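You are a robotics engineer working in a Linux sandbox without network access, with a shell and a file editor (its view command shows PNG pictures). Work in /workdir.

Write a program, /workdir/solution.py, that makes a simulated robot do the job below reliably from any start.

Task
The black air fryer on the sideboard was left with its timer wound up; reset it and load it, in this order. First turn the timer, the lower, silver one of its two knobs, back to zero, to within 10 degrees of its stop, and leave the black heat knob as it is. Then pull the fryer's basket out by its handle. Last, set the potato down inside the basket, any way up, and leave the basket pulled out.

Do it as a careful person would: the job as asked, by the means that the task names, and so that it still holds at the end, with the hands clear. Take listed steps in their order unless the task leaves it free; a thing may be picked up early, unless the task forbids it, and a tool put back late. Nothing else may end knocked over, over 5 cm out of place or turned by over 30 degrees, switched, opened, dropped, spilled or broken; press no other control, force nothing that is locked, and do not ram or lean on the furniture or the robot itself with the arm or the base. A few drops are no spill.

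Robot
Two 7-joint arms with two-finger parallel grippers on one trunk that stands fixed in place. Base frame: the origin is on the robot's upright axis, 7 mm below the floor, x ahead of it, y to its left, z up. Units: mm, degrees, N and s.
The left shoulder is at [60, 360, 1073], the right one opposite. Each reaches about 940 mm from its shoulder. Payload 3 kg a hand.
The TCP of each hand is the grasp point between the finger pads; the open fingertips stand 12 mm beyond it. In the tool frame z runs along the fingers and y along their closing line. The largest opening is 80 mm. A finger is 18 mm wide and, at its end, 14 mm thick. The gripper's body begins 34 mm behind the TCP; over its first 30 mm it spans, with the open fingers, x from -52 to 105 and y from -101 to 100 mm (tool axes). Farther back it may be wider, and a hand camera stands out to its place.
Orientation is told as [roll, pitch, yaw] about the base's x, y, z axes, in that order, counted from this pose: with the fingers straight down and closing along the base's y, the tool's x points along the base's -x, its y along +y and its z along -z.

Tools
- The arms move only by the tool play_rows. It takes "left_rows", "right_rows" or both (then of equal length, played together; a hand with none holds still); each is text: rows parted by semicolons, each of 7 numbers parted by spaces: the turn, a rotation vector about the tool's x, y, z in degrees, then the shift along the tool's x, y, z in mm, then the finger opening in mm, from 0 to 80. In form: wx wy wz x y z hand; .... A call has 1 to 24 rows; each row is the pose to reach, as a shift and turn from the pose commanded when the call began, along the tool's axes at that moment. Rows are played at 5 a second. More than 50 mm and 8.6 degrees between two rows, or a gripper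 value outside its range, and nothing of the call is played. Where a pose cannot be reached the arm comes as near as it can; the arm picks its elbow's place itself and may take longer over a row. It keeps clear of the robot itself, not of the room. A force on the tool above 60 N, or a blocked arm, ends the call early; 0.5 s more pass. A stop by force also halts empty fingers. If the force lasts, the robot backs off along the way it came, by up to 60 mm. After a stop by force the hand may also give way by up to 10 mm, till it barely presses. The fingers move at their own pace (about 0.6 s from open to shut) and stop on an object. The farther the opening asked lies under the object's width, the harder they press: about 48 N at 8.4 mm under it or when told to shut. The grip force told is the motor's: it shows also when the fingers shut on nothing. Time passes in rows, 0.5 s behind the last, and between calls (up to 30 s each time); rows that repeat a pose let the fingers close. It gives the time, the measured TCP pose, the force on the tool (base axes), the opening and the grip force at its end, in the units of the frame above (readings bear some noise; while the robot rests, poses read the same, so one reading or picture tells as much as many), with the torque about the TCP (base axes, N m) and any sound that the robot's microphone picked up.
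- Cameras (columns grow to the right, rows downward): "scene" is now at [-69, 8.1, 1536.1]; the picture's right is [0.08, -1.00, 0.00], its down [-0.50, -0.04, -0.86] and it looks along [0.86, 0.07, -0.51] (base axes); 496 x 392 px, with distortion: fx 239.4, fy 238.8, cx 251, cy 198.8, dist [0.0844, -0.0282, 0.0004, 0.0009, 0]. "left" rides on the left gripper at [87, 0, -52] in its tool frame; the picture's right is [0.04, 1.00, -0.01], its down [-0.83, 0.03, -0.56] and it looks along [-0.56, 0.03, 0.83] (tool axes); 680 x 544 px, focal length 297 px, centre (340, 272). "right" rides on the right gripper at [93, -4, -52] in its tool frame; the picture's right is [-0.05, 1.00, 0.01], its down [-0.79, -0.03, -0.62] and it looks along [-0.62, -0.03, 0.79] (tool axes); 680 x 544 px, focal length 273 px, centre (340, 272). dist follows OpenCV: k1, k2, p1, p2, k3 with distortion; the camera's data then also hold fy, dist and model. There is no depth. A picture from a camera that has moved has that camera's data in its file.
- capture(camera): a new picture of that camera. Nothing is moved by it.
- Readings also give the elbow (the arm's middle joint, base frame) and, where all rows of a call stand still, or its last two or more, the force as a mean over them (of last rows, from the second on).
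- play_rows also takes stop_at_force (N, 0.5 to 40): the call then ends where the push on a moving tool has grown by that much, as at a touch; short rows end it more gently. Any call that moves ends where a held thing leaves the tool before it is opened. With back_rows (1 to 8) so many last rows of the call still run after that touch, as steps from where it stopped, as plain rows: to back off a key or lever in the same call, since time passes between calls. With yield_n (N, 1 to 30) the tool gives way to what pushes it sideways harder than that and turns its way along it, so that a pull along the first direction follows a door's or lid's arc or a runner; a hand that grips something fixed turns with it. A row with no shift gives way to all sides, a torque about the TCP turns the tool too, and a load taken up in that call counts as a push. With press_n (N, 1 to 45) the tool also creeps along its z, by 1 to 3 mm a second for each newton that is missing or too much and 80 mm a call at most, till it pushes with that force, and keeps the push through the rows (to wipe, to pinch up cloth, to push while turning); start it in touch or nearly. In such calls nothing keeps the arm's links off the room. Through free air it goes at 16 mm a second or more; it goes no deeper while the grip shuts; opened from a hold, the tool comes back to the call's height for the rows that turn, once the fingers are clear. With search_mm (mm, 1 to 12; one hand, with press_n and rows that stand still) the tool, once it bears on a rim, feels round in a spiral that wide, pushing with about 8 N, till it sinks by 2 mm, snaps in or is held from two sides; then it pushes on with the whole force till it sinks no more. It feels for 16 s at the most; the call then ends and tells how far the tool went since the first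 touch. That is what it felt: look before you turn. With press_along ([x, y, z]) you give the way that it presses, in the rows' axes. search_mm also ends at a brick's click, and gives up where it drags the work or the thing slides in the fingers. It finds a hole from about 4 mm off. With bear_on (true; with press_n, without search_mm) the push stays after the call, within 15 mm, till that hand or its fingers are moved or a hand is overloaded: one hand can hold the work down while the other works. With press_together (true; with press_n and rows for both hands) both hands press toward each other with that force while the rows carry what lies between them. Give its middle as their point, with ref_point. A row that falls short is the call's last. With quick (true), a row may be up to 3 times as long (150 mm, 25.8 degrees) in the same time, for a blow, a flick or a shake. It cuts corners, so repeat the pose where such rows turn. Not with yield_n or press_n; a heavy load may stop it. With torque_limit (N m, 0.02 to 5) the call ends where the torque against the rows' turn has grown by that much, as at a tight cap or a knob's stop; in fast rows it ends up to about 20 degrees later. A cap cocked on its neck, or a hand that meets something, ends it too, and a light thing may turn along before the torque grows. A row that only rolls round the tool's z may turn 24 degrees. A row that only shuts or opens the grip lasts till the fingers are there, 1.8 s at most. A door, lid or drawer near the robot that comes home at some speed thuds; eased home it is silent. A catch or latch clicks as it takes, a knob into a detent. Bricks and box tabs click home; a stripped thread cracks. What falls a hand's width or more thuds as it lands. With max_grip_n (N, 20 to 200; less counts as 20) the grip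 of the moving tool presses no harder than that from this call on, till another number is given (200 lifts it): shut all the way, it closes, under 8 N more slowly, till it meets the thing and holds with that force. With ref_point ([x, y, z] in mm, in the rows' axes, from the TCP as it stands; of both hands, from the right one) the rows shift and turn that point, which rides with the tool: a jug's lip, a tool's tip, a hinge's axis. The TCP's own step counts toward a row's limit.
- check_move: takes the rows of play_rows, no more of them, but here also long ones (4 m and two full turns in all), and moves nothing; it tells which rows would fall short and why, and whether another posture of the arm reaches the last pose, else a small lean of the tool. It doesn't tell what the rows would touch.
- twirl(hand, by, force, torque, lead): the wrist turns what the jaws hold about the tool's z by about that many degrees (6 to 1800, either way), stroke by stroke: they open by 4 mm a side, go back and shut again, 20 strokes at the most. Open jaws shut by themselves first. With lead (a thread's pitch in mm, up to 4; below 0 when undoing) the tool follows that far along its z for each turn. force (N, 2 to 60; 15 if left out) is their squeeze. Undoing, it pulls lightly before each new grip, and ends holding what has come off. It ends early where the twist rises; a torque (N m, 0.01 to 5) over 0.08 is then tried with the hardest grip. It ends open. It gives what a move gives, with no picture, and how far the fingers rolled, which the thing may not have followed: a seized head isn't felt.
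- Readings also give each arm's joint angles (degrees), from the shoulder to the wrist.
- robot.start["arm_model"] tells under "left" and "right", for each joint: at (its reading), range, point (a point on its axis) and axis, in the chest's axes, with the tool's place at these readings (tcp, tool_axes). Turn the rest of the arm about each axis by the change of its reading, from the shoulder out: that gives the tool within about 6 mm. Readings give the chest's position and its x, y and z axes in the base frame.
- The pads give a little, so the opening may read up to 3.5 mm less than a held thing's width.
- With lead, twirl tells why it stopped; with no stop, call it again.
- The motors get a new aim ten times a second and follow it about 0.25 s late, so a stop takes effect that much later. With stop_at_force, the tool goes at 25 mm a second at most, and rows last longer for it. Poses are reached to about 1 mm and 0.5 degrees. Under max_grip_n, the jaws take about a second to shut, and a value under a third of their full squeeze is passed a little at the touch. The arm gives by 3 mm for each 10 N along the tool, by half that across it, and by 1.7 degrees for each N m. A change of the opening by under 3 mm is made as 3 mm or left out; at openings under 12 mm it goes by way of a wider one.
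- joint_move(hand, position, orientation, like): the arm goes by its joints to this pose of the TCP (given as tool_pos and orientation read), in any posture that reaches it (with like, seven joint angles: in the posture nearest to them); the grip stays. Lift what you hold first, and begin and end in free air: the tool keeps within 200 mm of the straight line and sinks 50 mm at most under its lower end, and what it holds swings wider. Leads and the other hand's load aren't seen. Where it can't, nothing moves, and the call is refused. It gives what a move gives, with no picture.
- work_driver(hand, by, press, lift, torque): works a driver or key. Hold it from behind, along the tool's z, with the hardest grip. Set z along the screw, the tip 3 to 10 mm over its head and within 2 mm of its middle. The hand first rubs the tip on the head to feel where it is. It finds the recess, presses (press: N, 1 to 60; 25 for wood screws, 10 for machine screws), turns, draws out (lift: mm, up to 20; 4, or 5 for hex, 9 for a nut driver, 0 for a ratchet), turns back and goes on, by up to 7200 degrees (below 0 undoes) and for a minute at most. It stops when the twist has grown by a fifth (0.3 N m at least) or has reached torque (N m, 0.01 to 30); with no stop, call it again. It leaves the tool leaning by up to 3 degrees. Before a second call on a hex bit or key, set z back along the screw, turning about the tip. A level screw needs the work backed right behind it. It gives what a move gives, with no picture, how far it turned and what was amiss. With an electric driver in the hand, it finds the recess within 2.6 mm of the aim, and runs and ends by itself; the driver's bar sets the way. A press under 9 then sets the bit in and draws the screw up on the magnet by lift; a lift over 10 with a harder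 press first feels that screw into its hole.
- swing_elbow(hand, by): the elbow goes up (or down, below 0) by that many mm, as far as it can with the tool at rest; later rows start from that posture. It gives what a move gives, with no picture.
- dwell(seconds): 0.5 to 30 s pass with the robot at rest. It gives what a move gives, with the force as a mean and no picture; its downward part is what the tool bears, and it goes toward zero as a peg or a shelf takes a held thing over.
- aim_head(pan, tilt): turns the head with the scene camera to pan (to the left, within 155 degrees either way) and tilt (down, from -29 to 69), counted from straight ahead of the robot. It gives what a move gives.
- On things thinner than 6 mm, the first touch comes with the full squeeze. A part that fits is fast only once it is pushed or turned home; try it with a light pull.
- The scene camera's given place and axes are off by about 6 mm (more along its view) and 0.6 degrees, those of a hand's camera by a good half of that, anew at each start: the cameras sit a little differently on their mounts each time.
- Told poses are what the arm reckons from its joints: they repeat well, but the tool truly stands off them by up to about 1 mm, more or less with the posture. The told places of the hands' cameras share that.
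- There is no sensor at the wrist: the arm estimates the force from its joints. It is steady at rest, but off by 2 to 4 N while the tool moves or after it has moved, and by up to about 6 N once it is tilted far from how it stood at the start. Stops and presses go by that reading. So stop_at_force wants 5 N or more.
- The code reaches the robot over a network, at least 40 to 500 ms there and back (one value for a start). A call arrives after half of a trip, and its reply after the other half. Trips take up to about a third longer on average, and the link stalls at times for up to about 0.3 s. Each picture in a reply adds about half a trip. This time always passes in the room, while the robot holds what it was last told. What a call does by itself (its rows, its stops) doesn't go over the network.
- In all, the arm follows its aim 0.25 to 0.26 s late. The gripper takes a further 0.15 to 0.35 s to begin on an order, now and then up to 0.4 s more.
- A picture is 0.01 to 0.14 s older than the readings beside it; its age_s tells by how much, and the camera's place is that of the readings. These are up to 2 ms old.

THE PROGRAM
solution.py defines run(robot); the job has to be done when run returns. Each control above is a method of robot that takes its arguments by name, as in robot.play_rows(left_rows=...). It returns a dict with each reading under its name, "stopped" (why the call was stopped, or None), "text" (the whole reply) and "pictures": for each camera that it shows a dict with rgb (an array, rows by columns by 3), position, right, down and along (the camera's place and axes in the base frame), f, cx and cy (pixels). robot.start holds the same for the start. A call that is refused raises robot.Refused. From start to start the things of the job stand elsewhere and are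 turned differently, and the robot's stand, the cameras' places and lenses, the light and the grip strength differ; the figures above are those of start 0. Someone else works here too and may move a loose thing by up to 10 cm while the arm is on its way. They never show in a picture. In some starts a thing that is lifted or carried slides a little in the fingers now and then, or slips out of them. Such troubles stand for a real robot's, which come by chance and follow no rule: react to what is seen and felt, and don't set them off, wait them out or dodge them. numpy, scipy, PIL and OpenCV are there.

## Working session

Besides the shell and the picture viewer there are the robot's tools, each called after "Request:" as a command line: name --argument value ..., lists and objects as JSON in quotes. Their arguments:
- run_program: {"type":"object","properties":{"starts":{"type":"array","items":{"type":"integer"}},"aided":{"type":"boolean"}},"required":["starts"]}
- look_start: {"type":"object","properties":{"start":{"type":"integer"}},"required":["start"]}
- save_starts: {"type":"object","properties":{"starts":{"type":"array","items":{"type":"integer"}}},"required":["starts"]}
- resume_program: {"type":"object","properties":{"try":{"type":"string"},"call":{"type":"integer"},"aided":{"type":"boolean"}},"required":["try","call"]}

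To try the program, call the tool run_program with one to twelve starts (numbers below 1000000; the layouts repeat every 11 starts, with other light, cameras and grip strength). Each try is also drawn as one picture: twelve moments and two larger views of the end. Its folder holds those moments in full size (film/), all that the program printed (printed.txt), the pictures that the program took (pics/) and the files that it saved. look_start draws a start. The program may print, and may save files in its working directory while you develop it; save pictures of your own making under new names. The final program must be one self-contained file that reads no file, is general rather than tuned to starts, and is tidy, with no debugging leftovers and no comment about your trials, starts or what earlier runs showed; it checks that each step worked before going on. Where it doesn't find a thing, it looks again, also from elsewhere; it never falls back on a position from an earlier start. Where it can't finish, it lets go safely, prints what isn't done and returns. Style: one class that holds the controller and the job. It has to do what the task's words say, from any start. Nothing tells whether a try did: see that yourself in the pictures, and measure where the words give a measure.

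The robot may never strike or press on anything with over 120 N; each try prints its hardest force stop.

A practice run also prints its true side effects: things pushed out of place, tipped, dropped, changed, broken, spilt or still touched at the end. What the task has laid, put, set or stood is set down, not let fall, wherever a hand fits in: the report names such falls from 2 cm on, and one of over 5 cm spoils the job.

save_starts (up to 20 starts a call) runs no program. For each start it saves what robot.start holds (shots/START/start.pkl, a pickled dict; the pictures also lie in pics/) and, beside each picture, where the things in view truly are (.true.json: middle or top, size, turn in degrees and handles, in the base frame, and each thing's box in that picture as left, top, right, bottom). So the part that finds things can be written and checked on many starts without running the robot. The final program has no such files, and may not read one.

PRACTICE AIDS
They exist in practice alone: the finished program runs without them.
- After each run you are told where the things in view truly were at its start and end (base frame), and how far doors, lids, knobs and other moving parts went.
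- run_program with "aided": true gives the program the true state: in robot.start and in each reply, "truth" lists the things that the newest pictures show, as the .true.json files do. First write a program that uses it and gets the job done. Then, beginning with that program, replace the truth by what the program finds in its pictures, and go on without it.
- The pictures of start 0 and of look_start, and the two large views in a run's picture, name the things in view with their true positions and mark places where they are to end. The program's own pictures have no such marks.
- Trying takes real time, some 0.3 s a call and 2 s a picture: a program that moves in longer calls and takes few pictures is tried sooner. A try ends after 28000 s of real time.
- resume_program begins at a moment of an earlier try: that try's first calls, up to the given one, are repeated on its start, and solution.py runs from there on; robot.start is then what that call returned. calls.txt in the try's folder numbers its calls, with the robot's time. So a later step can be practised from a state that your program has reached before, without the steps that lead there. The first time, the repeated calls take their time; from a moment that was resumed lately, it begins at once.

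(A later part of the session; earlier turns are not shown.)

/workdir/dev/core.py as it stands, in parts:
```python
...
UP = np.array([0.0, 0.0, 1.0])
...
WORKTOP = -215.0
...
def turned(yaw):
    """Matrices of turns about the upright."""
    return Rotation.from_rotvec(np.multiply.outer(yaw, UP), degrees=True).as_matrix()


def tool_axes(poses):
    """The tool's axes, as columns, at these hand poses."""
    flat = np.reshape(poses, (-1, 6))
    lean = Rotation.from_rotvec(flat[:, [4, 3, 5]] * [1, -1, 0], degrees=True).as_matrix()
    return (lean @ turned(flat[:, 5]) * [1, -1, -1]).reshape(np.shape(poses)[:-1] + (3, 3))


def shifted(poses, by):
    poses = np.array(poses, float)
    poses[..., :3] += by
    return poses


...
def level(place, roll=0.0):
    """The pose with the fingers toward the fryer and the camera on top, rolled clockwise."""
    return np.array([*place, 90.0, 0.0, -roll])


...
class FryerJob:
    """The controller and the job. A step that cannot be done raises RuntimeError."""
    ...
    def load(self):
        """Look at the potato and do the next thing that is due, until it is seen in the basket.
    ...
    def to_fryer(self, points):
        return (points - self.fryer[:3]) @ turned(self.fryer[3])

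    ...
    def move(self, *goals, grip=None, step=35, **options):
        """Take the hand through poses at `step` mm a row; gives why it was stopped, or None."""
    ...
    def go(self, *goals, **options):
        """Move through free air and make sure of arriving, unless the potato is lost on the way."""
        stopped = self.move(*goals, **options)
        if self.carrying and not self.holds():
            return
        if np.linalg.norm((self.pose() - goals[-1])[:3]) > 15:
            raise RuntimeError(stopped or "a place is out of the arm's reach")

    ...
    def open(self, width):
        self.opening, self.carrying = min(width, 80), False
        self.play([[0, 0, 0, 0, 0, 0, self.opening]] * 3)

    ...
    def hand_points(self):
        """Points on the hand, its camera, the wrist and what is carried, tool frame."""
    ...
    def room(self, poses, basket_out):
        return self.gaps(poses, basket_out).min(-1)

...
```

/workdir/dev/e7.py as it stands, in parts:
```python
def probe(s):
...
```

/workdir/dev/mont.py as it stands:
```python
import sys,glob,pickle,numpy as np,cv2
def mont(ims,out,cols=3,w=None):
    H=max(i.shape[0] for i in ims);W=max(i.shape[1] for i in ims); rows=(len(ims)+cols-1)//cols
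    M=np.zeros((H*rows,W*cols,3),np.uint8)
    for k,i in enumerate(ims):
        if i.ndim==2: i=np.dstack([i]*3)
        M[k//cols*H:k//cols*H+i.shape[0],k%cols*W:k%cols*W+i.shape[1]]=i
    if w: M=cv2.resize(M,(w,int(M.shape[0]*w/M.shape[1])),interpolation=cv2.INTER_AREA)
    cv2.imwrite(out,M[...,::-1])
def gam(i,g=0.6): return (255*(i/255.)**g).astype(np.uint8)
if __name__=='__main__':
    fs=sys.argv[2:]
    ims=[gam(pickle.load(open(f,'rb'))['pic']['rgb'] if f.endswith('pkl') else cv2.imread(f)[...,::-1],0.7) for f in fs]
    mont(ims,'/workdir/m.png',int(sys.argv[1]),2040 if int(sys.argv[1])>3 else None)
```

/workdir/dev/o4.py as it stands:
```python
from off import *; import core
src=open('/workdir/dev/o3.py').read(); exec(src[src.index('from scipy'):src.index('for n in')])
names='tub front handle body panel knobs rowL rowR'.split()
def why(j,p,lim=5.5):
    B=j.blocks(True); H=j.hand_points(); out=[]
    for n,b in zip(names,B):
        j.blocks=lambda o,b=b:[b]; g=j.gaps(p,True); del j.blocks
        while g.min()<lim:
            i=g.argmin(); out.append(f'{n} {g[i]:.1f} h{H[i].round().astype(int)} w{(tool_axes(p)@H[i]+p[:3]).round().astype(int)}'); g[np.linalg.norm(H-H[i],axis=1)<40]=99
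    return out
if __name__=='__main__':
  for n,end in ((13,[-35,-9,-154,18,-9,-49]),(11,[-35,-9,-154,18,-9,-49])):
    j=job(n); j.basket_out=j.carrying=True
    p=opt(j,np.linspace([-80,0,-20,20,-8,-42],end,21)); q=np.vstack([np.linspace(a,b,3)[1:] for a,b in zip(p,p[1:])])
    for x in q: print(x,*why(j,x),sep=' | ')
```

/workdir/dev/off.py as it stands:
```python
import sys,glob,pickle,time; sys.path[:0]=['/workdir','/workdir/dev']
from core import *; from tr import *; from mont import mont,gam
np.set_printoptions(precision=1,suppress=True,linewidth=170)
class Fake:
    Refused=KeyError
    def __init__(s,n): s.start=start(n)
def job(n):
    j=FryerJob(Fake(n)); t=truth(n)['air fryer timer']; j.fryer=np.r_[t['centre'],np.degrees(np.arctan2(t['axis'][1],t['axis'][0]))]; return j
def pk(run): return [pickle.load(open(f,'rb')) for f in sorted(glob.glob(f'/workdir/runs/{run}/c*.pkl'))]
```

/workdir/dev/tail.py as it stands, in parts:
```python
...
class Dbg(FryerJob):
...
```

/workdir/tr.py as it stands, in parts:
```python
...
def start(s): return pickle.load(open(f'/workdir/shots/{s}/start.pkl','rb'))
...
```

```bash
cd /workdir/dev; cat > o6.py <<'E'
from o4 import *
out,fr,mt=pickle.load(open('/workdir/runs/011_start16/probe.pkl','rb'))
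j=job(16); print(j.fryer,fr,mt,j.camera_place); j.fryer=fr; j.mount=mt; j.basket_out=True
last=None
for p,v,q,st,F in out:
    if last is None or (p!=last).any(): print('AT',p,'room',j.room(p,True))
    last=p
    print(' ',v[:2],'went',round(float((q-p)[:3]@v),1),'STOP' if st else 'free',F,*why(j,q,1.5),sep=' ')
E
python3 o6.py; grep -n "fit_fryer" ../runs/011_start16/log.txt
```

```text
[ 814.    -2.  1072.     2.9] [ 813.6   -1.9 1072.9    3. ] [-0.7  5.5 -4.2  0.  -0.2 -0.1] [ 88.3   3.3 -49. ]
AT [-102.   70.  -10.    8.   -4.    0.] room 14.017682
  [1 0] went 40.1 STOP [-1.6  1.   0.7] body -20.1 h[115  15 -65] w[42 60 72]
AT [-58. -24. -75.  22. -15. -41.] room 9.431161
  [1. 0.] went 23.8 free [-2.1  0.1 -0.7] body -3.2 h[ 18 -92 -34] w[ 24  44 -32] body -3.1 h[112 -13 -65] w[ 25 -64  34] panel -3.4 h[ 18 -92 -43] w[ 21  47 -24]
  [0.7 0.7] went 24.2 free [-0.8 -1.   0.4] panel -3.3 h[104 -13 -55] w[ 17 -47  22]
  [0. 1.] went 23.6 free [-0.7 -1.5 -0.1]
  [-0.7  0.7] went 10.3 STOP [ 0.5 -0.2 -0.7]
  [-1.  0.] went 4.6 STOP [ 0.5 -0.   1.5]
  [-0.7 -0.7] went 10.5 STOP [-0.  -0.2  0.4]
  [-0. -1.] went 23.9 free [ 0.1 -0.2 -0.3] tub -2.5 h[ 9 54 12] w[-82 -98 -84]
  [ 0.7 -0.7] went 21.9 STOP [ 0.2 -0.  -0.7] tub 0.9 h[ 9 54 12] w[-67 -89 -84] panel -1.8 h[  11 -101  -44] w[ 14  42 -25] knobs 1.4 h[ 21 -69 -70] w[-10  18   1]
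AT [ -45.  -20. -102.   22.  -18.  -46.] room 3.4211664
  [1. 0.] went 10.1 STOP [-0.3 -0.7  0.6] panel 1.3 h[ 21 -90 -70] w[ 15  51 -25]
  [0.7 0.7] went 15.3 STOP [-1.8 -0.1 -0.1] panel -0.6 h[ 97 -12 -46] w[ 16 -49 -15]
  [0. 1.] went 23.2 free [-0.2 -0.8 -0.1] tub 0.0 h[-18 -92 -34] w[ -3  90 -75]
  [-0.7  0.7] went 4.8 STOP [-0.5 -1.2  0.4]
  [-1.  0.] went 2.4 STOP [ 1.8 -0.5  0.3]
  [-0.7 -0.7] went 4.8 STOP [-0.  -0.6  0.7] tub 1.3 h[ 11 100 -35] w[-125  -91  -72]
  [-0. -1.] went 16.9 STOP [-0.6  1.6  0.4] tub -3.9 h[ -4 100 -35] w[-131  -94  -77]
  [ 0.7 -0.7] went 13.2 STOP [ 0.1 -0.6  0.5] tub -2.3 h[  4 100 -35] w[-117  -92  -76] panel -1.7 h[ 21 -90 -70] w[ 14  42 -26]
AT [ -36.  -16. -120.   22.  -15.  -48.] room 1.3729731
  [1. 0.] went 6.4 STOP [-1.4 -0.   0.2] panel 1.1 h[ 21 -90 -79] w[ 19  50 -31]
  [0.7 0.7] went 12.3 STOP [-2.5 -0.4  0. ] body -1.0 h[112 -13 -65] w[ 22 -58 -12] panel 0.3 h[102 -12 -73] w[ 13 -50  -9]
  [0. 1.] went 17.5 STOP [-0.1 -0.8  1.3] tub 1.2 h[ -11 -101  -44] w[ 15  89 -74] panel -1.2 h[104 -13 -55] w[ 13 -48 -23]
  [-0.7  0.7] went 6.8 STOP [1.8 0.  1.7]
  [-1.  0.] went 2.9 STOP [ 1.8 -1.7 -0.1]
  [-0.7 -0.7] went 3.9 STOP [0.3 0.1 0.3]
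  [-0. -1.] went 19.9 STOP [ 0.7 -0.9 -1.9] tub -4.3 h[  9  91 -34] w[-108  -96  -96] panel 0.8 h[ 21 -90 -79] w[ 13  31 -31]
  [ 0.7 -0.7] went 8.7 STOP [-2.   0.6  0.3] tub -0.7 h[ 11 100 -35] w[-109  -91  -95] panel -0.9 h[ 21 -90 -87] w[ 13  47 -23]
AT [ -31.  -13. -136.   22.  -13.  -49.] room 3.8098798
  [1. 0.] went 7.0 STOP [-2.5 -0.3 -0.6] body -2.4 h[112 -13 -65] w[ 26 -70 -29] body 0.5 h[ 21 -90 -87] w[ 21  51 -36]
  [0.7 0.7] went 7.8 STOP [-0.  -0.6 -0.4] body -1.2 h[112 -13 -65] w[ 24 -65 -31] body 1.0 h[ 21 -90 -87] w[ 20  56 -36]
  [0. 1.] went 4.1 STOP [-0.3 -1.2  0.4]
  [-0.7  0.7] went 3.4 STOP [ 2.6 -0.6 -0.3]
  [-1.  0.] went 1.6 STOP [ 3.  -0.4 -0.6]
  [-0.7 -0.7] went 2.8 STOP [ 1.1  0.2 -1.1]
  [-0. -1.] went 22.5 STOP [0.4 1.2 0. ] tub -5.0 h[  9  91 -34] w[-105  -95 -115] tub 0.2 h[ 12  95 -79] w[-123  -90  -73] panel -0.6 h[  12 -100  -98] w[ 13  44 -29]
  [ 0.7 -0.7] went 9.8 STOP [-2.3 -1.  -0.5] body -0.8 h[112 -13 -65] w[ 26 -75 -28] body 1.1 h[ 21 -90 -87] w[ 20  46 -36] panel -1.9 h[ 21 -90 -96] w[ 17  48 -28]
AT [ -29.  -12. -152.   22.  -13.  -49.] room 6.731874
  [1. 0.] went 5.5 STOP [-0.1 -0.8  0.3] body 0.3 h[112 -13 -65] w[ 23 -70 -29]
  [0.7 0.7] went 2.8 STOP [ 0.9  0.2 -4.3]
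  [0. 1.] went -0.3 STOP [-0.2 -0.1 -0.8]
  [-0.7  0.7] went 4.5 STOP [-0.8 -1.  -0.1]
  [-1.  0.] went 16.0 STOP [ 1.8  0.6 -0.4] tub -4.5 h[-12  95 -98] w[-157  -47  -78] front 1.5 h[-12  95 -98] w[-157  -47  -78]
  [-0.7 -0.7] went 4.2 STOP [-7.4  4.  -8.3]
  [-0. -1.] went 0.4 STOP [ 0.2 -2.5 -7.4]
  [ 0.7 -0.7] went 2.0 STOP [-0.7 -0.3 -0.4]
12:<< fit_fryer None (array([ 819.6,   -2.1, 1074.7,    2.9]), array([0., 0., 0., 0., 0., 0.])) 0.4s
19:<< fit_fryer None (array([ 813.6,   -1.9, 1072.9,    3. ]), array([-0.7,  5.5, -4.2,  0. , -0.2, -0.1])) 0.1s
52:<< fit_fryer None (array([ 813.5,   -1.6, 1072.8,    3. ]), array([-0.7,  5.5, -4.2,  0. , -0.2, -0.1])) 0.0s
62:<< fit_fryer None (array([ 813.5,   -2.8, 1072.8,    3.4]), array([-0.7,  5.5, -4.2,  0. , -0.2, -0.1])) 0.0s
174:<< fit_fryer None (array([ 812.7,  -10.3, 1072.8,    2.8]), array([-0.7,  5.5, -4.2,  0. , -0.2, -0.1])) 0.4s
```

View /workdir/runs/011_start16/film.png

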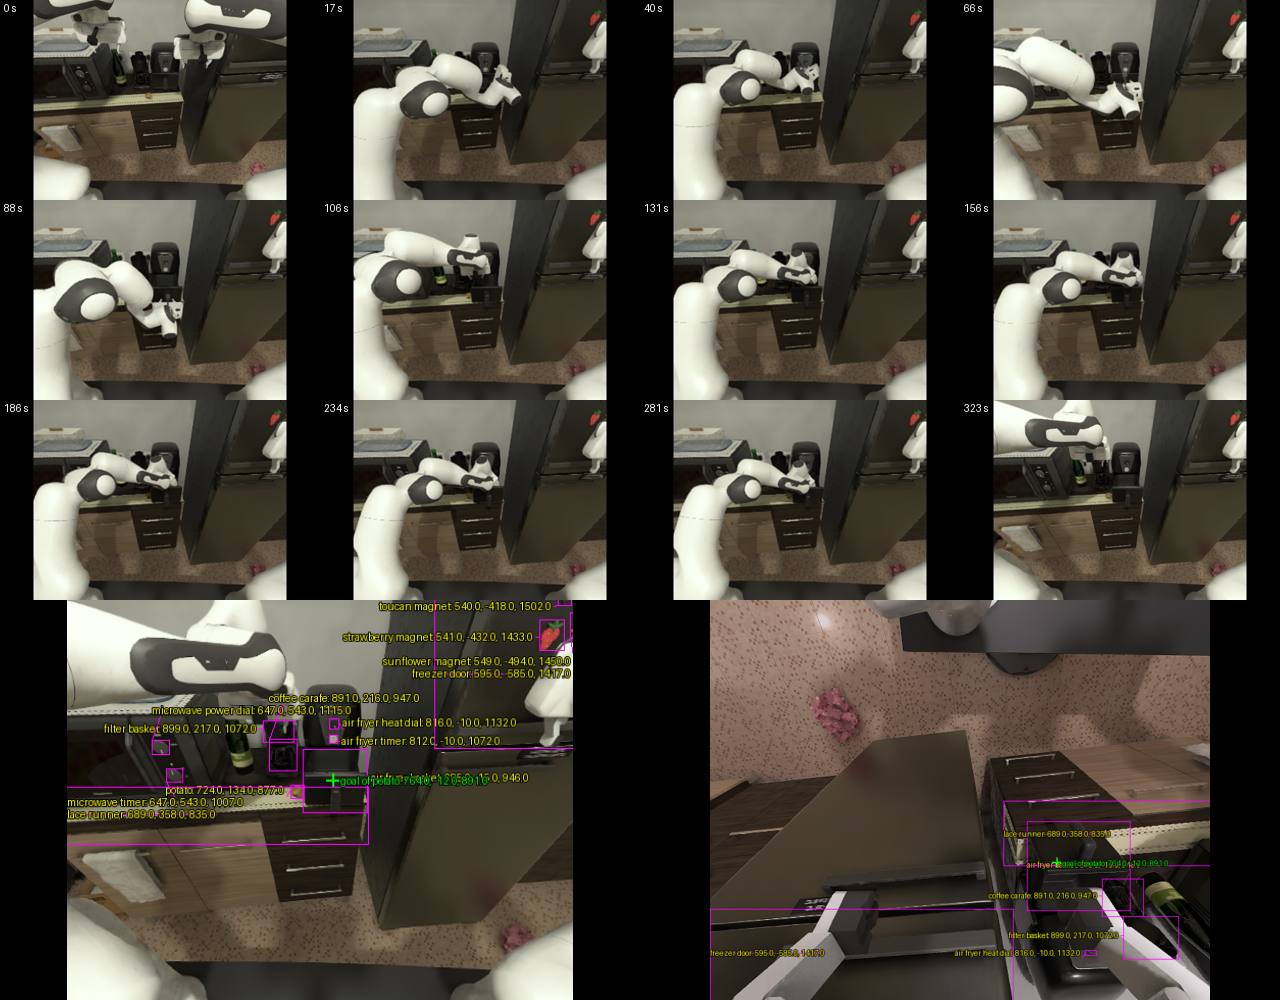

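```bash
cd /workdir/dev; cat > o6.py <<'E'
from o4 import *
out,fr,mt=pickle.load(open('/workdir/runs/011_start16/probe.pkl','rb'))
j=job(16); j.fryer=fr; j.mount=mt; j.basket_out=True
last=None
for p,v,q,st,F in out:
    if last is None or (p!=last).any(): print('AT',p,'room',j.room(p,True))
    last=p
    if st and (v[0]<0.1 and v[1]>-0.9 or p[2]<-140 or p[0]<-100): print(' ',v[:2],q[:3],F,*why(j,q,j.room(q,True)+2.5),sep=' ')
E
python3 o6.py; sed -n 63,70p ../runs/011_start16/log.txt | cut -c1-170;  sed -n 140,172p ../runs/011_start16/log.txt | cut -c1-150; python3 mont.py 3 ../runs/011_start16/c1[3-8].pkl
```

```text
AT [-102.   70.  -10.    8.   -4.    0.] room 14.017682
  [1 0] [-61.9  69.4  -9.6] [-1.6  1.   0.7] body -20.1 h[115  15 -65] w[42 60 72]
AT [-58. -24. -75.  22. -15. -41.] room 9.431161
  [-0.7  0.7] [-65.1 -16.5 -74.1] [ 0.5 -0.2 -0.7] front 3.6 h[-18  91 -52] w[-155  -62  -40]
  [-1.  0.] [-62.6 -24.1 -75.7] [ 0.5 -0.   1.5] front 4.5 h[-11 100 -52] w[-154  -80  -39]
  [-0.7 -0.7] [-65.3 -31.5 -74.6] [-0.  -0.2  0.4] front 3.4 h[-18  91 -52] w[-155  -77  -40]
AT [ -45.  -20. -102.   22.  -18.  -46.] room 3.4211664
  [-0.7  0.7] [ -47.9  -16.1 -102. ] [-0.5 -1.2  0.4] tub 6.8 h[ 11 100 -35] w[-125  -83  -71] front 4.6 h[-21  87 -87] w[-154  -38  -40]
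  [-1.  0.] [ -47.4  -20.2 -102. ] [ 1.8 -0.5  0.3] tub 3.6 h[ 11 100 -35] w[-125  -87  -72] front 4.2 h[-21  87 -87] w[-154  -41  -40]
  [-0.7 -0.7] [ -48.   -23.7 -102.3] [-0.  -0.6  0.7] tub 1.3 h[ 11 100 -35] w[-125  -91  -72]
AT [ -36.  -16. -120.   22.  -15.  -48.] room 1.3729731
  [0. 1.] [ -36.     1.5 -119.1] [-0.1 -0.8  1.3] tub 1.2 h[ -11 -101  -44] w[ 15  89 -74] panel -1.2 h[104 -13 -55] w[ 13 -48 -23]
  [-0.7  0.7] [ -39.9  -10.2 -120.6] [1.8 0.  1.7] tub 8.4 h[-11 100 -70] w[-144  -54  -72] front 7.2 h[-12  95 -98] w[-151  -43  -47] body 9.5 h[112 -13 -65] w[ 12 -61 -13] panel 7.8 h[ 21 -90 -79] w[  9  57 -32] panel 9.2 h[104 -13 -55] w[ 11 -59 -25]
  [-1.  0.] [ -38.9  -16.1 -120.2] [ 1.8 -1.7 -0.1] panel 2.8 h[ 21 -90 -79] w[ 10  51 -31]
  [-0.7 -0.7] [ -38.3  -19.2 -120.2] [0.3 0.1 0.3] tub 4.5 h[ 11 100 -35] w[-118  -85  -94] panel 2.4 h[ 21 -90 -79] w[ 10  48 -32]
AT [ -31.  -13. -136.   22.  -13.  -49.] room 3.8098798
  [0. 1.] [ -31.9   -8.9 -135.5] [-0.3 -1.2  0.4] body 3.9 h[112 -13 -65] w[ 18 -65 -29]
  [-0.7  0.7] [ -33.2  -10.4 -135. ] [ 2.6 -0.6 -0.3] body 5.5 h[112 -13 -65] w[ 17 -66 -28] panel 7.3 h[ 21 -90 -87] w[ 12  55 -36]
  [-1.  0.] [ -32.6  -12.2 -137. ] [ 3.  -0.4 -0.6] body 5.5 h[112 -13 -65] w[ 17 -68 -30] panel 5.7 h[ 21 -90 -96] w[  9  55 -30]
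  [-0.7 -0.7] [ -32.8  -15.1 -136. ] [ 1.1  0.2 -1.1] panel 3.4 h[ 21 -90 -96] w[  9  52 -29]
AT [ -29.  -12. -152.   22.  -13.  -49.] room 6.731874
  [1. 0.] [ -23.5  -15.3 -137.4] [-0.1 -0.8  0.3] body 0.3 h[112 -13 -65] w[ 23 -70 -29] body 2.1 h[ 21 -90 -87] w[ 19  50 -37] panel 2.4 h[ 21 -90 -96] w[ 16  52 -30]
  [0.7 0.7] [ -26.   -11.1 -149. ] [ 0.9  0.2 -4.3] tub 7.5 h[100  16 -45] w[  3 -83 -70] tub 9.1 h[-21 -90 -79] w[ -2  81 -74] body 6.9 h[112 -13 -65] w[ 24 -68 -43] body 7.0 h[ 21 -90 -96] w[ 16  55 -41]
  [0. 1.] [ -28.5  -12.3 -141.7] [-0.2 -0.1 -0.8] body 5.2 h[112 -13 -65] w[ 18 -68 -33] panel 6.4 h[ 21 -90 -96] w[ 11  55 -34]
  [-0.7  0.7] [ -33.9  -10.5 -146.2] [-0.8 -1.  -0.1] tub 5.7 h[-12  95 -98] w[-146  -44  -76] body 7.6 h[112 -13 -65] w[ 16 -67 -40]
  [-1.  0.] [ -45.   -12.3 -150.2] [ 1.8  0.6 -0.4] tub -4.5 h[-12  95 -98] w[-157  -47  -78]
  [-0.7 -0.7] [ -30.   -16.9 -147.3] [-7.4  4.  -8.3] tub 3.6 h[100  16 -45] w[  1 -89 -70] tub 5.0 h[ 11 100 -35] w[-109  -85 -125]
  [-0. -1.] [ -25.8  -12.4 -148.3] [ 0.2 -2.5 -7.4] tub 5.0 h[100  16 -45] w[  3 -86 -71] body 5.5 h[  12 -100  -98] w[ 18  65 -40] body 6.8 h[112 -13 -65] w[ 23 -71 -43]
  [ 0.7 -0.7] [ -27.9  -13.8 -145.4] [-0.7 -0.3 -0.4] body 3.9 h[112 -13 -65] w[ 21 -71 -39]
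<< slide_basket None  52.4s
  #46 play_ t94 [-102.7   70.5  -10.     7.8   -3.9    0. ] F [-1.   1.   0.9] w 60.1 q [  14   25   14   88   -7   59 -148]   
  #47 play_ t100 [-78.   69.9 -10.1   7.8  -3.9   0. ] F [-2.5  0.3  0.2] w 60.1 q [  14   30   13   81   -8   62 -149] {'stop_at_force': 5}  
  #48 play_ t104 [-61.9  69.4  -9.6   8.5  -4.    0.1] F [-1.6  1.   0.7] w 60.1 q [  14   33   13   76   -8   62 -149] {'stop_at_force': 5} stopped in row 18 (left hand)
  #49 play_ t106 [-102.9   70.2  -10.     7.9   -4.     0.1] F [ 0.9  1.  -0.3] w 60.1 q [  13   25   14   88   -7   59 -148]   
  #50 play_ t109 [-129.4  -20.1    0.6   21.6  -13.9  -42.1] F [-0.8  0.5  0.5] w 60.1 q [  13   23   22   98  -15   36 -178]   
  #51 play_ t114 [-66.9 -19.7 -20.6  22.  -14.3 -42.1] F [-1.1  0.2 -0.7] w 60.1 q [  13   34   21   84  -16   38 -181] {'stop_at_force': 5}  
  #52 capture c13
  #122 play_ t267 [ -31.2  -13.5 -135.7   22.3  -13.2  -48.8] F [-0.5 -1.8 -0.3] w 60.1 q [  11   48   22   78  -26   32 -184]   
  #123 play_ t270 [ -24.2  -20.  -135.5   22.4  -13.   -48.3] F [-2.3 -1.  -0.5] w 60.1 q [  12   50   22   75  -26   34 -184] {'stop_at_force': 5} st
  #124 play_ t271 [ -30.6  -12.9 -136.7   21.3  -12.9  -49.6] F [ 0.3 -1.1  0.6] w 60.1 q [  11   48   22   77  -26   33 -185]   
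  #125 play_ t273 [ -28.3  -14.3 -144.2   22.5  -13.2  -49.2] F [-0.1 -0.9  0.5] w 60.1 q [  11   49   22   77  -27   32 -184] {'stop_at_force': 5}  
  #126 capture c18
  #127 play_ t275 [ -23.5  -15.3 -137.4   23.4  -13.8  -49.3] F [-0.1 -0.8  0.3] w 60.1 q [  11   50   22   76  -27   31 -184] {'stop_at_force': 5} st
  #128 play_ t276 [ -29.3  -12.5 -152.5   21.8  -12.8  -49. ] F [-0.4 -1.  -0.1] w 60.1 q [  11   50   22   77  -27   32 -184]   
  #129 play_ t278 [ -26.   -11.1 -149.    21.9  -12.5  -49.1] F [ 0.9  0.2 -4.3] w 60.1 q [  11   50   22   76  -27   33 -184] {'stop_at_force': 5} st
  #130 play_ t279 [ -29.7  -14.9 -147.9   22.5  -13.7  -49.3] F [-3.1  0.4 -1.1] w 60.1 q [  11   50   22   78  -27   30 -184]   
  #131 play_ t281 [ -28.5  -12.3 -141.7   23.5  -13.9  -49.6] F [-0.2 -0.1 -0.8] w 60.1 q [  11   49   22   78  -28   30 -184] {'stop_at_force': 5} st
  #132 play_ t282 [ -29.3  -12.5 -151.9   21.7  -12.9  -48.8] F [ 0.1 -1.   0.3] w 60.1 q [  11   50   22   77  -27   32 -184]   
  #133 play_ t284 [ -33.9  -10.5 -146.2   22.   -12.8  -49.1] F [-0.8 -1.  -0.1] w 60.1 q [  10   48   22   79  -27   31 -184] {'stop_at_force': 5} st
  #134 play_ t285 [ -29.   -12.3 -151.3   22.   -13.2  -49. ] F [-0.6  0.2  0.7] w 60.1 q [  11   50   22   77  -27   31 -184]   
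  #135 play_ t290 [ -45.   -12.3 -150.2   21.4  -12.8  -48.7] F [ 1.8  0.6 -0.4] w 60.1 q [  10   47   22   82  -28   31 -182] {'stop_at_force': 5} st
  #136 play_ t291 [ -26.5  -13.7 -148.9   20.9  -12.   -48.4] F [-0.3  0.9 -3.8] w 60.1 q [  11   51   22   75  -27   35 -184]  stopped in row 4 (left
  #137 play_ t292 [ -30.   -16.9 -147.3   21.2  -12.1  -48.7] F [-7.4  4.  -8.3] w 60.1 q [  11   50   22   76  -27   34 -184] {'stop_at_force': 5} st
  #138 play_ t293 [ -28.9  -14.4 -149.6   22.3  -12.9  -49.5] F [-5.  -1.2 -5. ] w 60.1 q [  11   50   22   77  -28   32 -184]   
  #139 play_ t294 [ -25.8  -12.4 -148.3   21.9  -11.9  -49.7] F [ 0.2 -2.5 -7.4] w 60.1 q [  11   50   22   76  -28   34 -184] {'stop_at_force': 5} st
  #140 play_ t295 [ -32.6  -16.  -150.8   22.8  -13.8  -49.5] F [-1.7 -2.8 -6.3] w 60.1 q [  11   50   22   78  -28   30 -183]   
  #141 play_ t296 [ -27.9  -13.8 -145.4   22.2  -12.4  -49.2] F [-0.7 -0.3 -0.4] w 60.1 q [  11   50   22   76  -28   33 -184] {'stop_at_force': 5} st
  #142 play_ t297 [ -32.2  -16.2 -148.7   23.5  -14.6  -49.9] F [-5.6 -0.8 -2. ] w 60.1 q [  10   49   22   79  -29   28 -183]   
  #143 play_ t299 [ -33.8  -11.3 -153.3   17.9  -12.3  -48.9] F [-1.5 -0.6 -0.2] w 60.1 q [  10   51   24   75  -26   37 -186] {'stop_at_force': 5} st
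  #144 capture c19
  #145 play_ t300 [ -28.5  -13.8 -145.    22.4  -13.1  -49. ] F [-0.2  0.4 -0.8] w 60.1 q [  10   50   23   77  -28   32 -184] {'stop_at_force': 8}  
  #146 play_ t302 [ -31.   -10.7 -142.    21.8  -13.1  -48.8] F [ 0.4 -0.6  0.5] w 60.1 q [  10   49   23   78  -28   32 -184] {'stop_at_force': 8}  
  #147 play_ t304 [ -36.2  -16.5 -121.4   21.7  -14.7  -48.1] F [ 0.4 -0.9 -1. ] w 60.1 q [   9   47   25   79  -26   32 -184] {'stop_at_force': 8}  
  #148 play_ t306 [ -45.1  -20.1 -101.6   22.1  -18.   -46.2] F [-1.  -0.1 -1.1] w 60.1 q [   7   44   27   83  -24   30 -183] {'stop_at_force': 8}  
  #149 play_ t308 [-57.5 -23.2 -75.1  21.8 -15.2 -40.8] F [-0.1 -0.4 -0.9] w 60.1 q [   9   40   26   84  -24   34 -176] {'stop_at_force': 8}  
  #150 play_ t312 [-66.3 -20.9 -20.4  21.9 -14.  -42.1] F [-0.8 -0.5 -0.9] w 60.1 q [   8   36   28   83  -23   40 -178] {'stop_at_force': 8}  
<< plan_route [array([-130.,    0.,   70.,   65.,    6.,    5.])]  0.0s
  #151 play_ t315 [-130.8   -0.1   69.8   65.3    6.1    5.2] F [ 0.2  0.9 -1.4] w 60.1 q [ 37  14  -1 104 -85  39 -75]   
  #152 play_ t316 [-129.6    0.2   69.9   64.7    5.9    5. ] F [ 0.3  1.3 -0.8] w 60.1 q [ 36  14  -1 104 -84  39 -76]   
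  #153 capture c20
```

View /workdir/m.png

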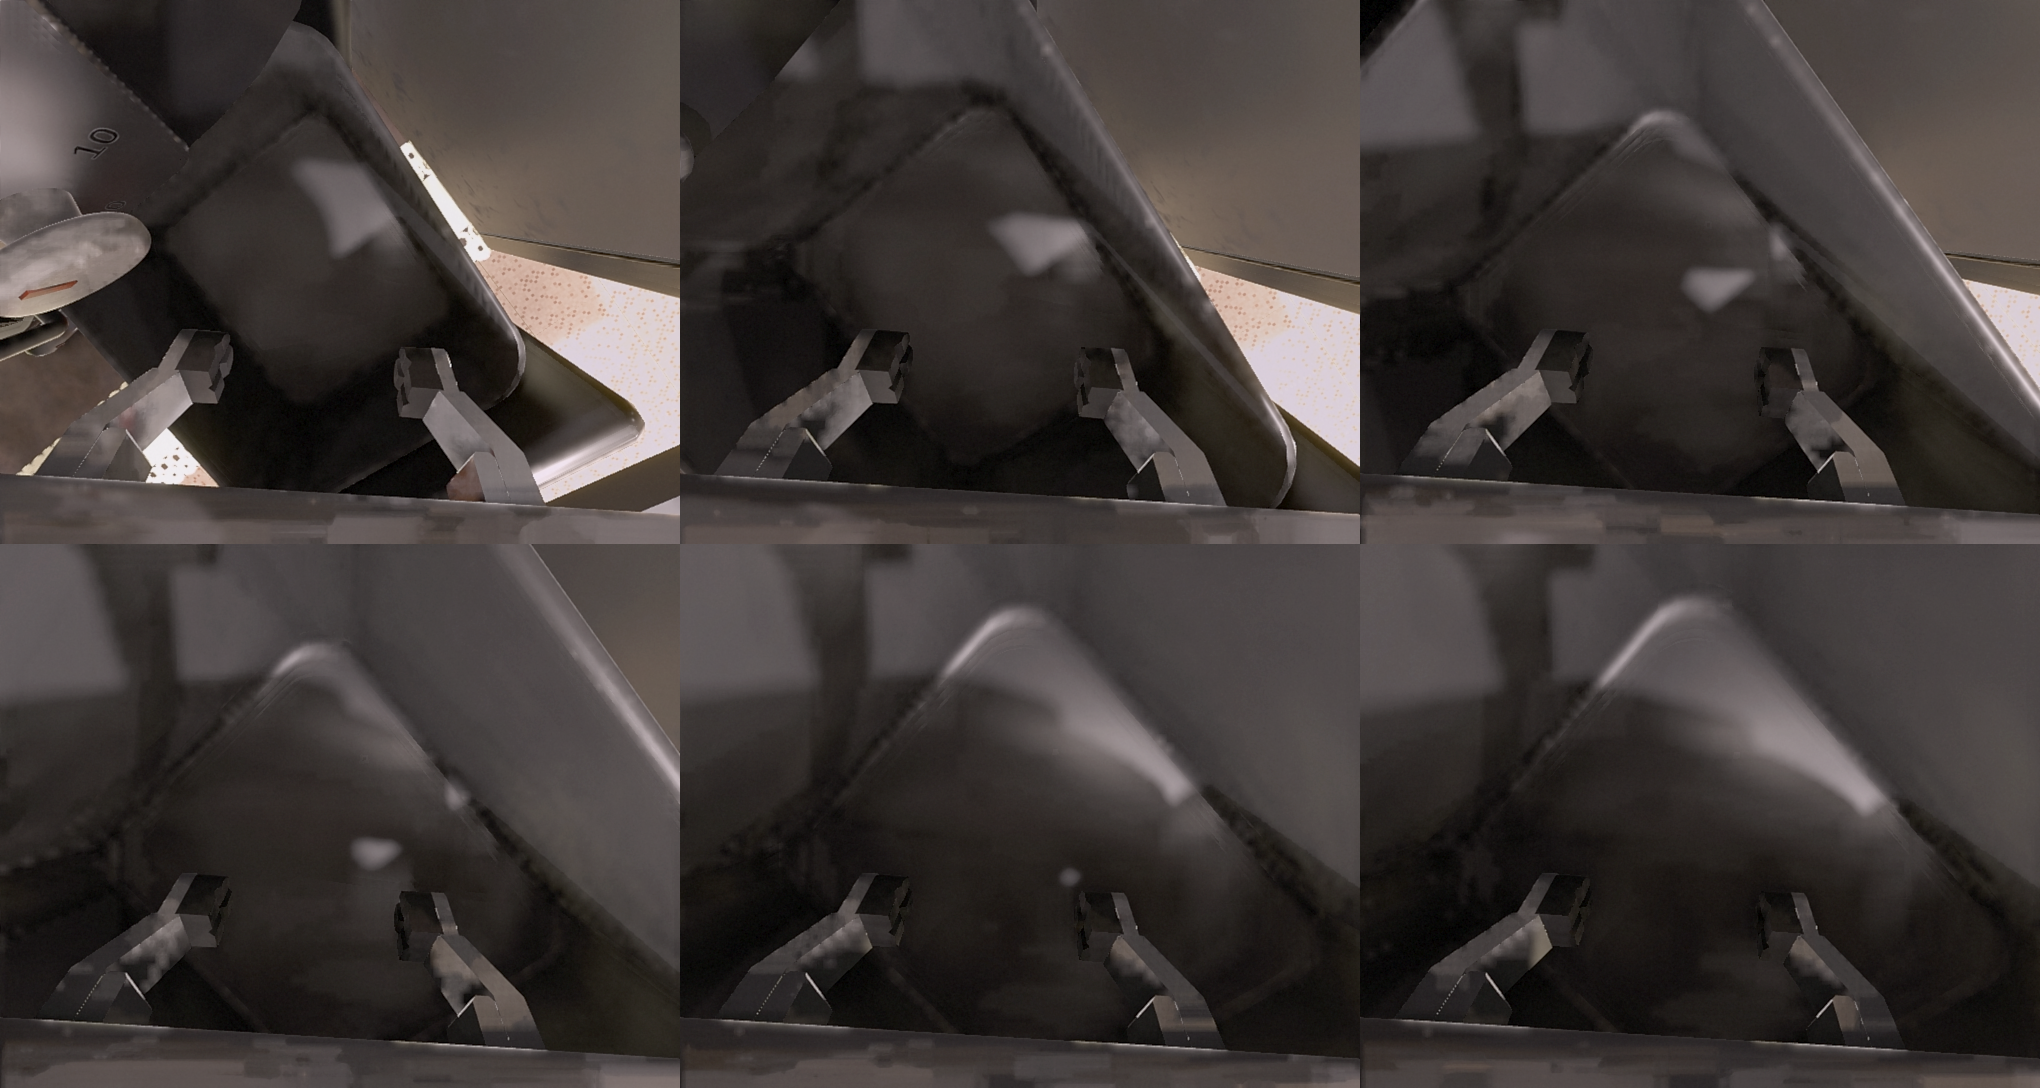

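```bash
cd /workdir/dev; cat > fk.py <<'E'
from off import *
def fk(st,q,side='left'):
    m=st['arm_model'][side]; J=m['joints'] if 'joints' in m else m
    R=np.eye(3); t=np.zeros(3); P=[];A=[]
    for jn,a in zip(J,q):
        p=R@np.array(jn['point'])+t; ax=R@np.array(jn['axis']); P.append(p);A.append(ax)
        r=Rotation.from_rotvec(ax*(a-jn['at']),degrees=True).as_matrix(); R=r@R; t=r@(t-p)+p
    C=np.array(st['chest axes']).T; c=np.array(st['chest position'])
    return np.array(P)@C.T+c,np.array(A)@C.T,C@(R@np.array(m['tcp'])+t)+c
if __name__=='__main__':
    st=start(16); print(st['arm_model']['left']); j=job(16)
    for q in ([11,48,22,78,-26,32,-184],[11,50,22,77,-27,32,-184],[10,51,24,75,-26,37,-186]):
        P,A,t=fk(st,q); print(j.to_fryer(t)); print(np.c_[j.to_fryer(P),100*A@turned(j.fryer[3])][3:])
E
python3 fk.py; cd ..; python3 dev/mont.py 2 $(ls runs/011_start16/film/* | sed -n '9,11p'); ls runs/011_start16/film/
```

```text
{'at': [4.07, -14.83, 5.95, 98.88, 1.56, 95.79, 9.95], 'range': [[-164.0, 164.0], [-99.0, 99.0], [-164.0, 164.0], [6.0, 174.0], [-164.0, 164.0], [-33.0, 179.0], [-209.0, 119.0]], 'point': [[60.0, 360.0, 0.0], [60.0, 360.0, 0.0], [-20.7, 365.7, 305.5], [57.8, 351.6, 326.5], [425.4, 284.7, 447.8], [425.4, 284.7, 447.8], [512.2, 269.4, 340.9]], 'axis': [[0.0, 0.0, -1.0], [0.071, 0.9975, 0.0], [0.2553, -0.0182, -0.9667], [0.1705, 0.985, 0.0265], [-0.9797, 0.1724, -0.1022], [0.1733, 0.9849, -0.0005], [-0.0012, 0.0007, 1.0]], 'slides': [False, False, False, False, False, False, False], 'tcp': [512.3, 269.3, 240.9], 'tool_axes': [[-1.0, 0.0005, -0.0012], [0.0005, 1.0, -0.0007], [0.0012, -0.0007, -1.0]]}
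00_0s.png
01_17s.png
02_40s.png
03_66s.png
04_88s.png
05_106s.png
06_131s.png
07_156s.png
08_186s.png
09_234s.png
10_281s.png
11_323s.pngTraceback (most recent call last):
  File "/workdir/dev/fk.py", line 13, in <module>
    P,A,t=fk(st,q); print(j.to_fryer(t)); print(np.c_[j.to_fryer(P),100*A@turned(j.fryer[3])][3:])
          ~~^^^^^^
  File "/workdir/dev/fk.py", line 6, in fk
    p=R@np.array(jn['point'])+t; ax=R@np.array(jn['axis']); P.append(p);A.append(ax)
                 ~~^^^^^^^^^
TypeError: string indices must be integers, not 'str'
```

```bash
cd /workdir/dev; sed -i "s/J=m\['joints'\] if 'joints' in m else m/J=[dict(point=p,axis=a,at=t) for p,a,t in zip(m['point'],m['axis'],m['at'])]/; s/print(st\['arm_model'\]\['left'\]); //" fk.py; python3 fk.py; cd ..; python3 -c "
from PIL import Image
import glob
fs=sorted(glob.glob('runs/011_start16/film/*'))[9:11]
ims=[Image.open(f) for f in fs]; print(ims[0].size)
W,H=ims[0].size
o=Image.new('RGB',(1400,700))
for i,im in enumerate(ims): o.paste(im.crop((int(W*.38),int(H*.12),int(W*.38)+int(H*.4),int(H*.52))).resize((700,700),Image.LANCZOS).point(lambda v:255*(v/255)**.6),(700*i,0))
o.save('m.png')"
```

```text
[ -32.   -16.1 -132.3]
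[[-464.7  300.7  155.6   46.5   84.   -27.8]
 [-165.1   88.4   16.   -65.1   53.8   53.5]
 [-165.1   88.4   16.    68.1   72.5   10. ]
 [ -69.6    6.8  -42.5  -37.5   22.9   89.8]]
[ -30.6  -14.7 -150.7]
[[-459.6  299.4  145.5   45.6   84.3  -28.7]
 [-161.7   88.7    0.1  -64.4   53.5   54.8]
 [-161.7   88.7    0.1   68.5   72.1   10.1]
 [ -67.2    7.3  -60.2  -36.5   22.    90.5]]
[ -33.8  -12.  -154.5]
[[-456.8  301.3  141.3   45.3   83.4  -31.6]
 [-156.8   86.9    5.8  -65.    55.1   52.3]
 [-156.8   86.9    5.8   67.5   73.6    6.3]
 [ -64.7    8.3  -61.6  -30.9   20.3   92.9]]
(640, 400)
```

View /workdir/m.png

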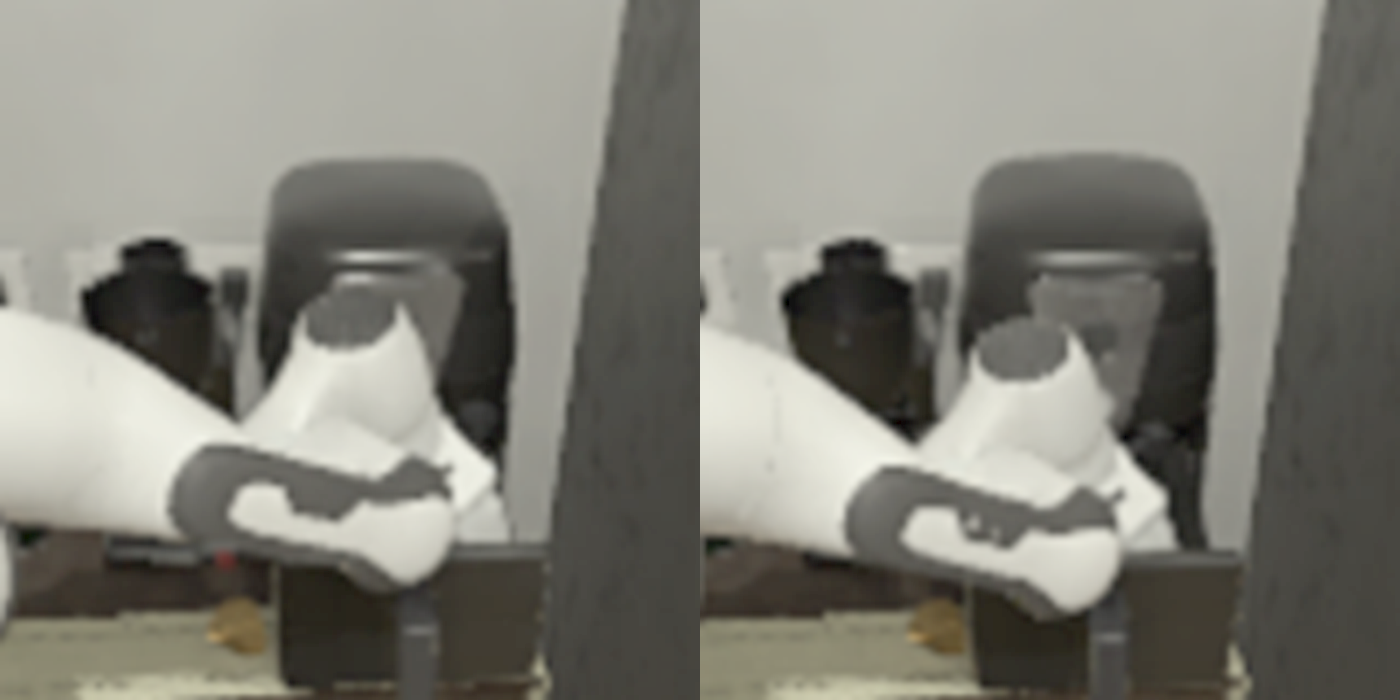

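```bash
cd /workdir; cat > dev/e8.py <<'E'

def pose(s):
    p=FryerJob.pose(s); p[5]=(p[5]+180)%360-180; return p
def probe(s):
    out=[]
    def touch(p,v,n=24):
        st=s.move(shifted(p,n*np.array(v)),step=1.05,stop_at_force=5); q=s.pose()
        out.append((np.array(p,float),np.array(v),q,st,np.array(s.state['left_contact_force'])@turned(s.fryer[3]))); s.move(p,step=10)
        pickle.dump((out,s.fryer,s.mount),open('probe.pkl','wb'))
    Dbg.pose=pose
    s.go(level([-60,0,20]),grip=0)
    for z in (55,15,-24):
        for l in ((75,95,115),(110,90,70),(55,70,90,110))[(z<50)+(z<0)]:
            p=level([-2,l,z]); s.go(*([level([-40,l,z])] if (l,z)==(75,55) else []),p); touch(p,[1,0,0],46)
    s.go(level([-100,100,0]),level([-100,280,-40]))
    p=[-70,280,-185,60,0,0]; s.go(p); touch(p,[0,0,-1.])
    for lean,a,spins in ((77,-35,(-45,-90,-125,-135,-160,45,90,125,135,155)),(103,-65,(135,90,55,40,-40,-55,-90,-135))):
        for sp in spins:
            p=np.array([a,280,0,lean,0,sp],float); H=s.hand_points(); H=H[H[:,2]>-99]
            p[2]=WORKTOP+14-(tool_axes(p)@H.T)[2].min()
            c=s.pose(); c[2]=-75; d=p.copy(); d[2]=-75
            s.move(c,d); s.move(p,step=8,stop_at_force=8); touch(p,[0,0,-1.])
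    s.go(shifted(s.pose(),60*UP),level([-150,250,0]),grip=80)
    raise RuntimeError('probe')
Dbg.zero_timer=probe
E
cat dev/core.py dev/tail.py dev/e8.py > solution.py
```

```text
(no output)
```

Request:
run_program --starts '[14]' --aided true

```text
start 14: the program ran to its end; ended at 370 s after 151 calls; force stops 0; side effects: none; picture: runs/012_start14/film.png
truly, at the start (base frame, mm): air fryer timer middle [795.0, -127.0, 1079.0], turned to 118.9 degrees (shut 0.0, open 270.0); air fryer basket middle [866.0, -136.0, 953.0], slid to 0.0 (shut 0.0, open 200.0); potato middle [723.0, -83.0, 882.0], turned -141.0 degrees; freezer door middle [478.0, -663.0, 1424.0], turned to 0.0 degrees (shut 0.0, open 100.0); air fryer heat dial middle [799.0, -127.0, 1139.0], turned to 150.0 degrees (shut 0.0, open 180.0)
truly, at the end (base frame, mm): air fryer timer middle [806.0, -129.0, 1079.0], turned to 64.6 degrees (shut 0.0, open 270.0); air fryer basket middle [877.0, -139.0, 953.0], slid to 0.0 (shut 0.0, open 200.0); potato middle [723.0, -83.0, 882.0], turned -141.0 degrees; air fryer heat dial middle [809.0, -130.0, 1139.0], turned to 150.0 degrees (shut 0.0, open 180.0); memo magnet middle [445.0, -659.0, 1369.0], turned -93.0 degrees; filter basket middle [918.0, 73.0, 1079.0], turned -93.0 degrees; freezer door middle [478.0, -663.0, 1424.0], turned to 0.0 degrees (shut 0.0, open 100.0); coffee carafe middle [910.0, 74.0, 957.0], turned -93.0 degrees; lace runner middle [735.0, 249.0, 842.0], its own corners [[713.0, 959.0, 864.0], [641.0, -255.0, 621.0], [771.0, -263.0, 621.0], [843.0, 951.0, 864.0]], 92% lying open; coffee maker switch middle [855.0, 27.0, 878.0], slid to -0.0 (shut 0.0, open 4.0)
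truly, parts that move: air fryer timer turns from 0 (shut) to 270 (open) degrees: 118.9 at the start, 64.6 to 118.9 on the way, 64.6 at the end; air fryer basket slides from 0 (shut) to 200 (open) mm: 0 at the start, 0 to 0 on the way, 0 at the end; freezer door turns from 0 (shut) to 100 (open) degrees: 0 at the start, 0 to 0 on the way, 0 at the end; air fryer heat dial turns from 0 (shut) to 180 (open) degrees: 150 at the start, 150 to 150.1 on the way, 150 at the end; microwave power dial turns from 0 (shut) to 180 (open) degrees: 180 at the start, 180 to 180 on the way, 180 at the end; coffee maker switch slides from 0 (shut) to 4 (open) mm: -0 at the start, -0 to -0 on the way, -0 at the end; cutlery drawer slides from 0 (shut) to 340 (open) mm: 0 at the start, 0 to 0 on the way, 0 at the end
Cannot go on: probe
Not done: turning the timer to zero, pulling the basket out, setting the potato in the basket
```

```bash
cd /workdir/dev; cat > o7.py <<'E'
from off import *
out,fr,mt=pickle.load(open('/workdir/runs/012_start14/probe.pkl','rb'))
j=job(14); print(j.fryer,fr,mt,j.camera_place,j.camera_place+mt[:3]@j.camera_axes); j.fryer=fr; j.mount=mt
H=j.hand_points(); H=H[H[:,2]>-99]
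for p,v,q,st,F in out:
    if v[0]: print(q,'tip',round(q[0]+12,1),bool(st),F)
    else:
        d=-tool_axes(q)[2]; print(q,bool(st),F,'dir',(100*d).round(),'support %.1f model %.1f'%(q[2]-WORKTOP,(H@d).max()),H[(H@d).argmax()].round())
E
python3 o7.py
```

```text
[ 795.  -127.  1079.    -7.5] [ 795.  -127.5 1079.2   -7.2] [-3.7  3.1  0.3 -0.2  0.  -0.3] [ 92.6  -0.4 -51.6] [ 90.   -4.3 -52.8]
[18.1 75.  55.3 89.8 -0.2 -0.2] tip 30.1 True [-1.  -0.7 -2.2]
[29.4 95.  55.  90.   0.3  0.2] tip 41.4 True [-2.6  0.9 -3.2]
[ 41.  115.3  54.5  90.   -0.2  -0.1] tip 53.0 True [-0.   1.1 -2.5]
[ 31.7 110.6  15.3  90.   -0.   -0. ] tip 43.7 True [-0.9 -0.2 -3. ]
[21.8 90.6 15.3 90.  -0.  -0. ] tip 33.8 True [-2.4  1.1 -1.1]
[16.5 70.  15.4 90.  -0.2 -0.1] tip 28.5 True [-2.7  1.2 -1.6]
[ 16.   54.4 -24.5  90.   -0.   -0. ] tip 28.0 True [-1.7  0.1 -2.5]
[ 19.1  70.  -23.9  90.   -0.   -0. ] tip 31.1 True [-2.   1.3 -2.9]
[ 27.7  90.2 -23.8  90.    0.1   0.1] tip 39.7 True [-0.4  1.1 -2.9]
[ 41.2 111.1 -25.1  90.   -0.   -0. ] tip 53.2 True [-2.   1.1 -2.2]
[ -70.   280.  -192.6   59.8   -0.3   -0.1] True [ 0.1  1.3 -1. ] dir [-86.  -0.  50.] support 22.4 model 22.4 [-52. -15. -45.]
[ -34.6  279.8 -145.8   77.1    0.   -45. ] True [-1.4  0.4 -0.1] dir [-69.  69.  22.] support 69.2 model 68.7 [-11. 100. -35.]
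[ -34.9  279.7 -127.1   76.8    0.2  -90.1] True [-1.  -0.4 -1.5] dir [ 0. 97. 23.] support 87.9 model 89.4 [ 11. 100. -35.]
[ -34.6  280.3 -137.5   76.5    0.6 -124.8] True [ 0.3  2.1 -0.7] dir [56. 79. 23.] support 77.5 model 77.4 [ 11. 100. -35.]
[ -34.8  280.1 -146.    76.7    0.5 -134.8] True [-0.8  0.7 -2.6] dir [69. 69. 23.] support 69.0 model 72.2 [115.  13. -68.]
[ -34.3  280.  -127.6   76.6    0.4 -159.5] True [ 0.   1.4 -2.8] dir [91. 34. 23.] support 87.4 model 93.1 [115.  13. -68.]
[ -34.6  279.8 -147.2   76.9   -0.3   44.7] True [-1.4  0.8 -2.3] dir [-69. -69.  23.] support 67.8 model 69.2 [ -11. -101.  -35.]
[ -34.1  279.8 -126.7   77.2   -0.1   90.1] True [-1.2  1.3 -2.1] dir [  0. -98.  22.] support 88.3 model 90.8 [  11. -101.  -35.]
[ -34.9  280.4 -137.9   76.5   -0.2  125. ] True [-0.4  0.5 -1.7] dir [ 56. -80.  23.] support 77.1 model 78.4 [  11. -101.  -35.]
[ -35.4  280.8 -145.6   77.    -0.1  134.8] True [-1.1  2.2 -2.3] dir [ 69. -69.  23.] support 69.4 model 75.6 [117. -15. -67.]
[ -34.4  280.2 -129.1   77.1   -0.2  154.9] True [-1.2  0.5 -2. ] dir [ 88. -41.  22.] support 85.9 model 94.5 [117. -15. -67.]
[-58.3 269.6 -96.7  93.4   6.7 144. ] False [-1.5  0.4 -2.7] dir [ 76. -64.  -6.] support 118.3 model 103.1 [117. -15. -67.]
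[-64.3 280.  -90.2 102.7   0.3  90.3] True [-1.2  0.7 -2.1] dir [  0. -98. -22.] support 124.8 model 121.3 [   6. -104.  -90.]
[ -64.4  279.8 -107.1  103.1    0.    55.1] True [-0.9  1.4 -2.1] dir [-56. -80. -23.] support 107.9 model 108.7 [ -12. -100.  -98.]
[ -64.7  280.1 -124.7  102.6    0.1   39.8] True [-0.1  0.9 -1.6] dir [-75. -62. -22.] support 90.3 model 92.9 [-21. -90. -96.]
[ -64.4  280.4 -114.4  102.9    0.3  -39.7] True [-2.   0.5 -1.3] dir [-75.  63. -22.] support 100.6 model 91.5 [-21.  87. -96.]
[ -64.1  280.2 -105.4  102.2   -0.2  -54.8] True [-2.4  1.2  4. ] dir [-56.  80. -21.] support 109.6 model 103.2 [-12.  95. -98.]
[ -64.6  279.9 -102.2  102.7    0.2  -89.8] True [-0.6  0.5 -2.8] dir [ -0.  98. -22.] support 112.8 model 114.2 [-12.  95. -98.]
[ -64.6  280.6 -109.1  102.7    0.2 -135. ] True [-0.9 -0.8 -2.5] dir [ 69.  69. -22.] support 105.9 model 103.1 [115.  13. -68.]
```

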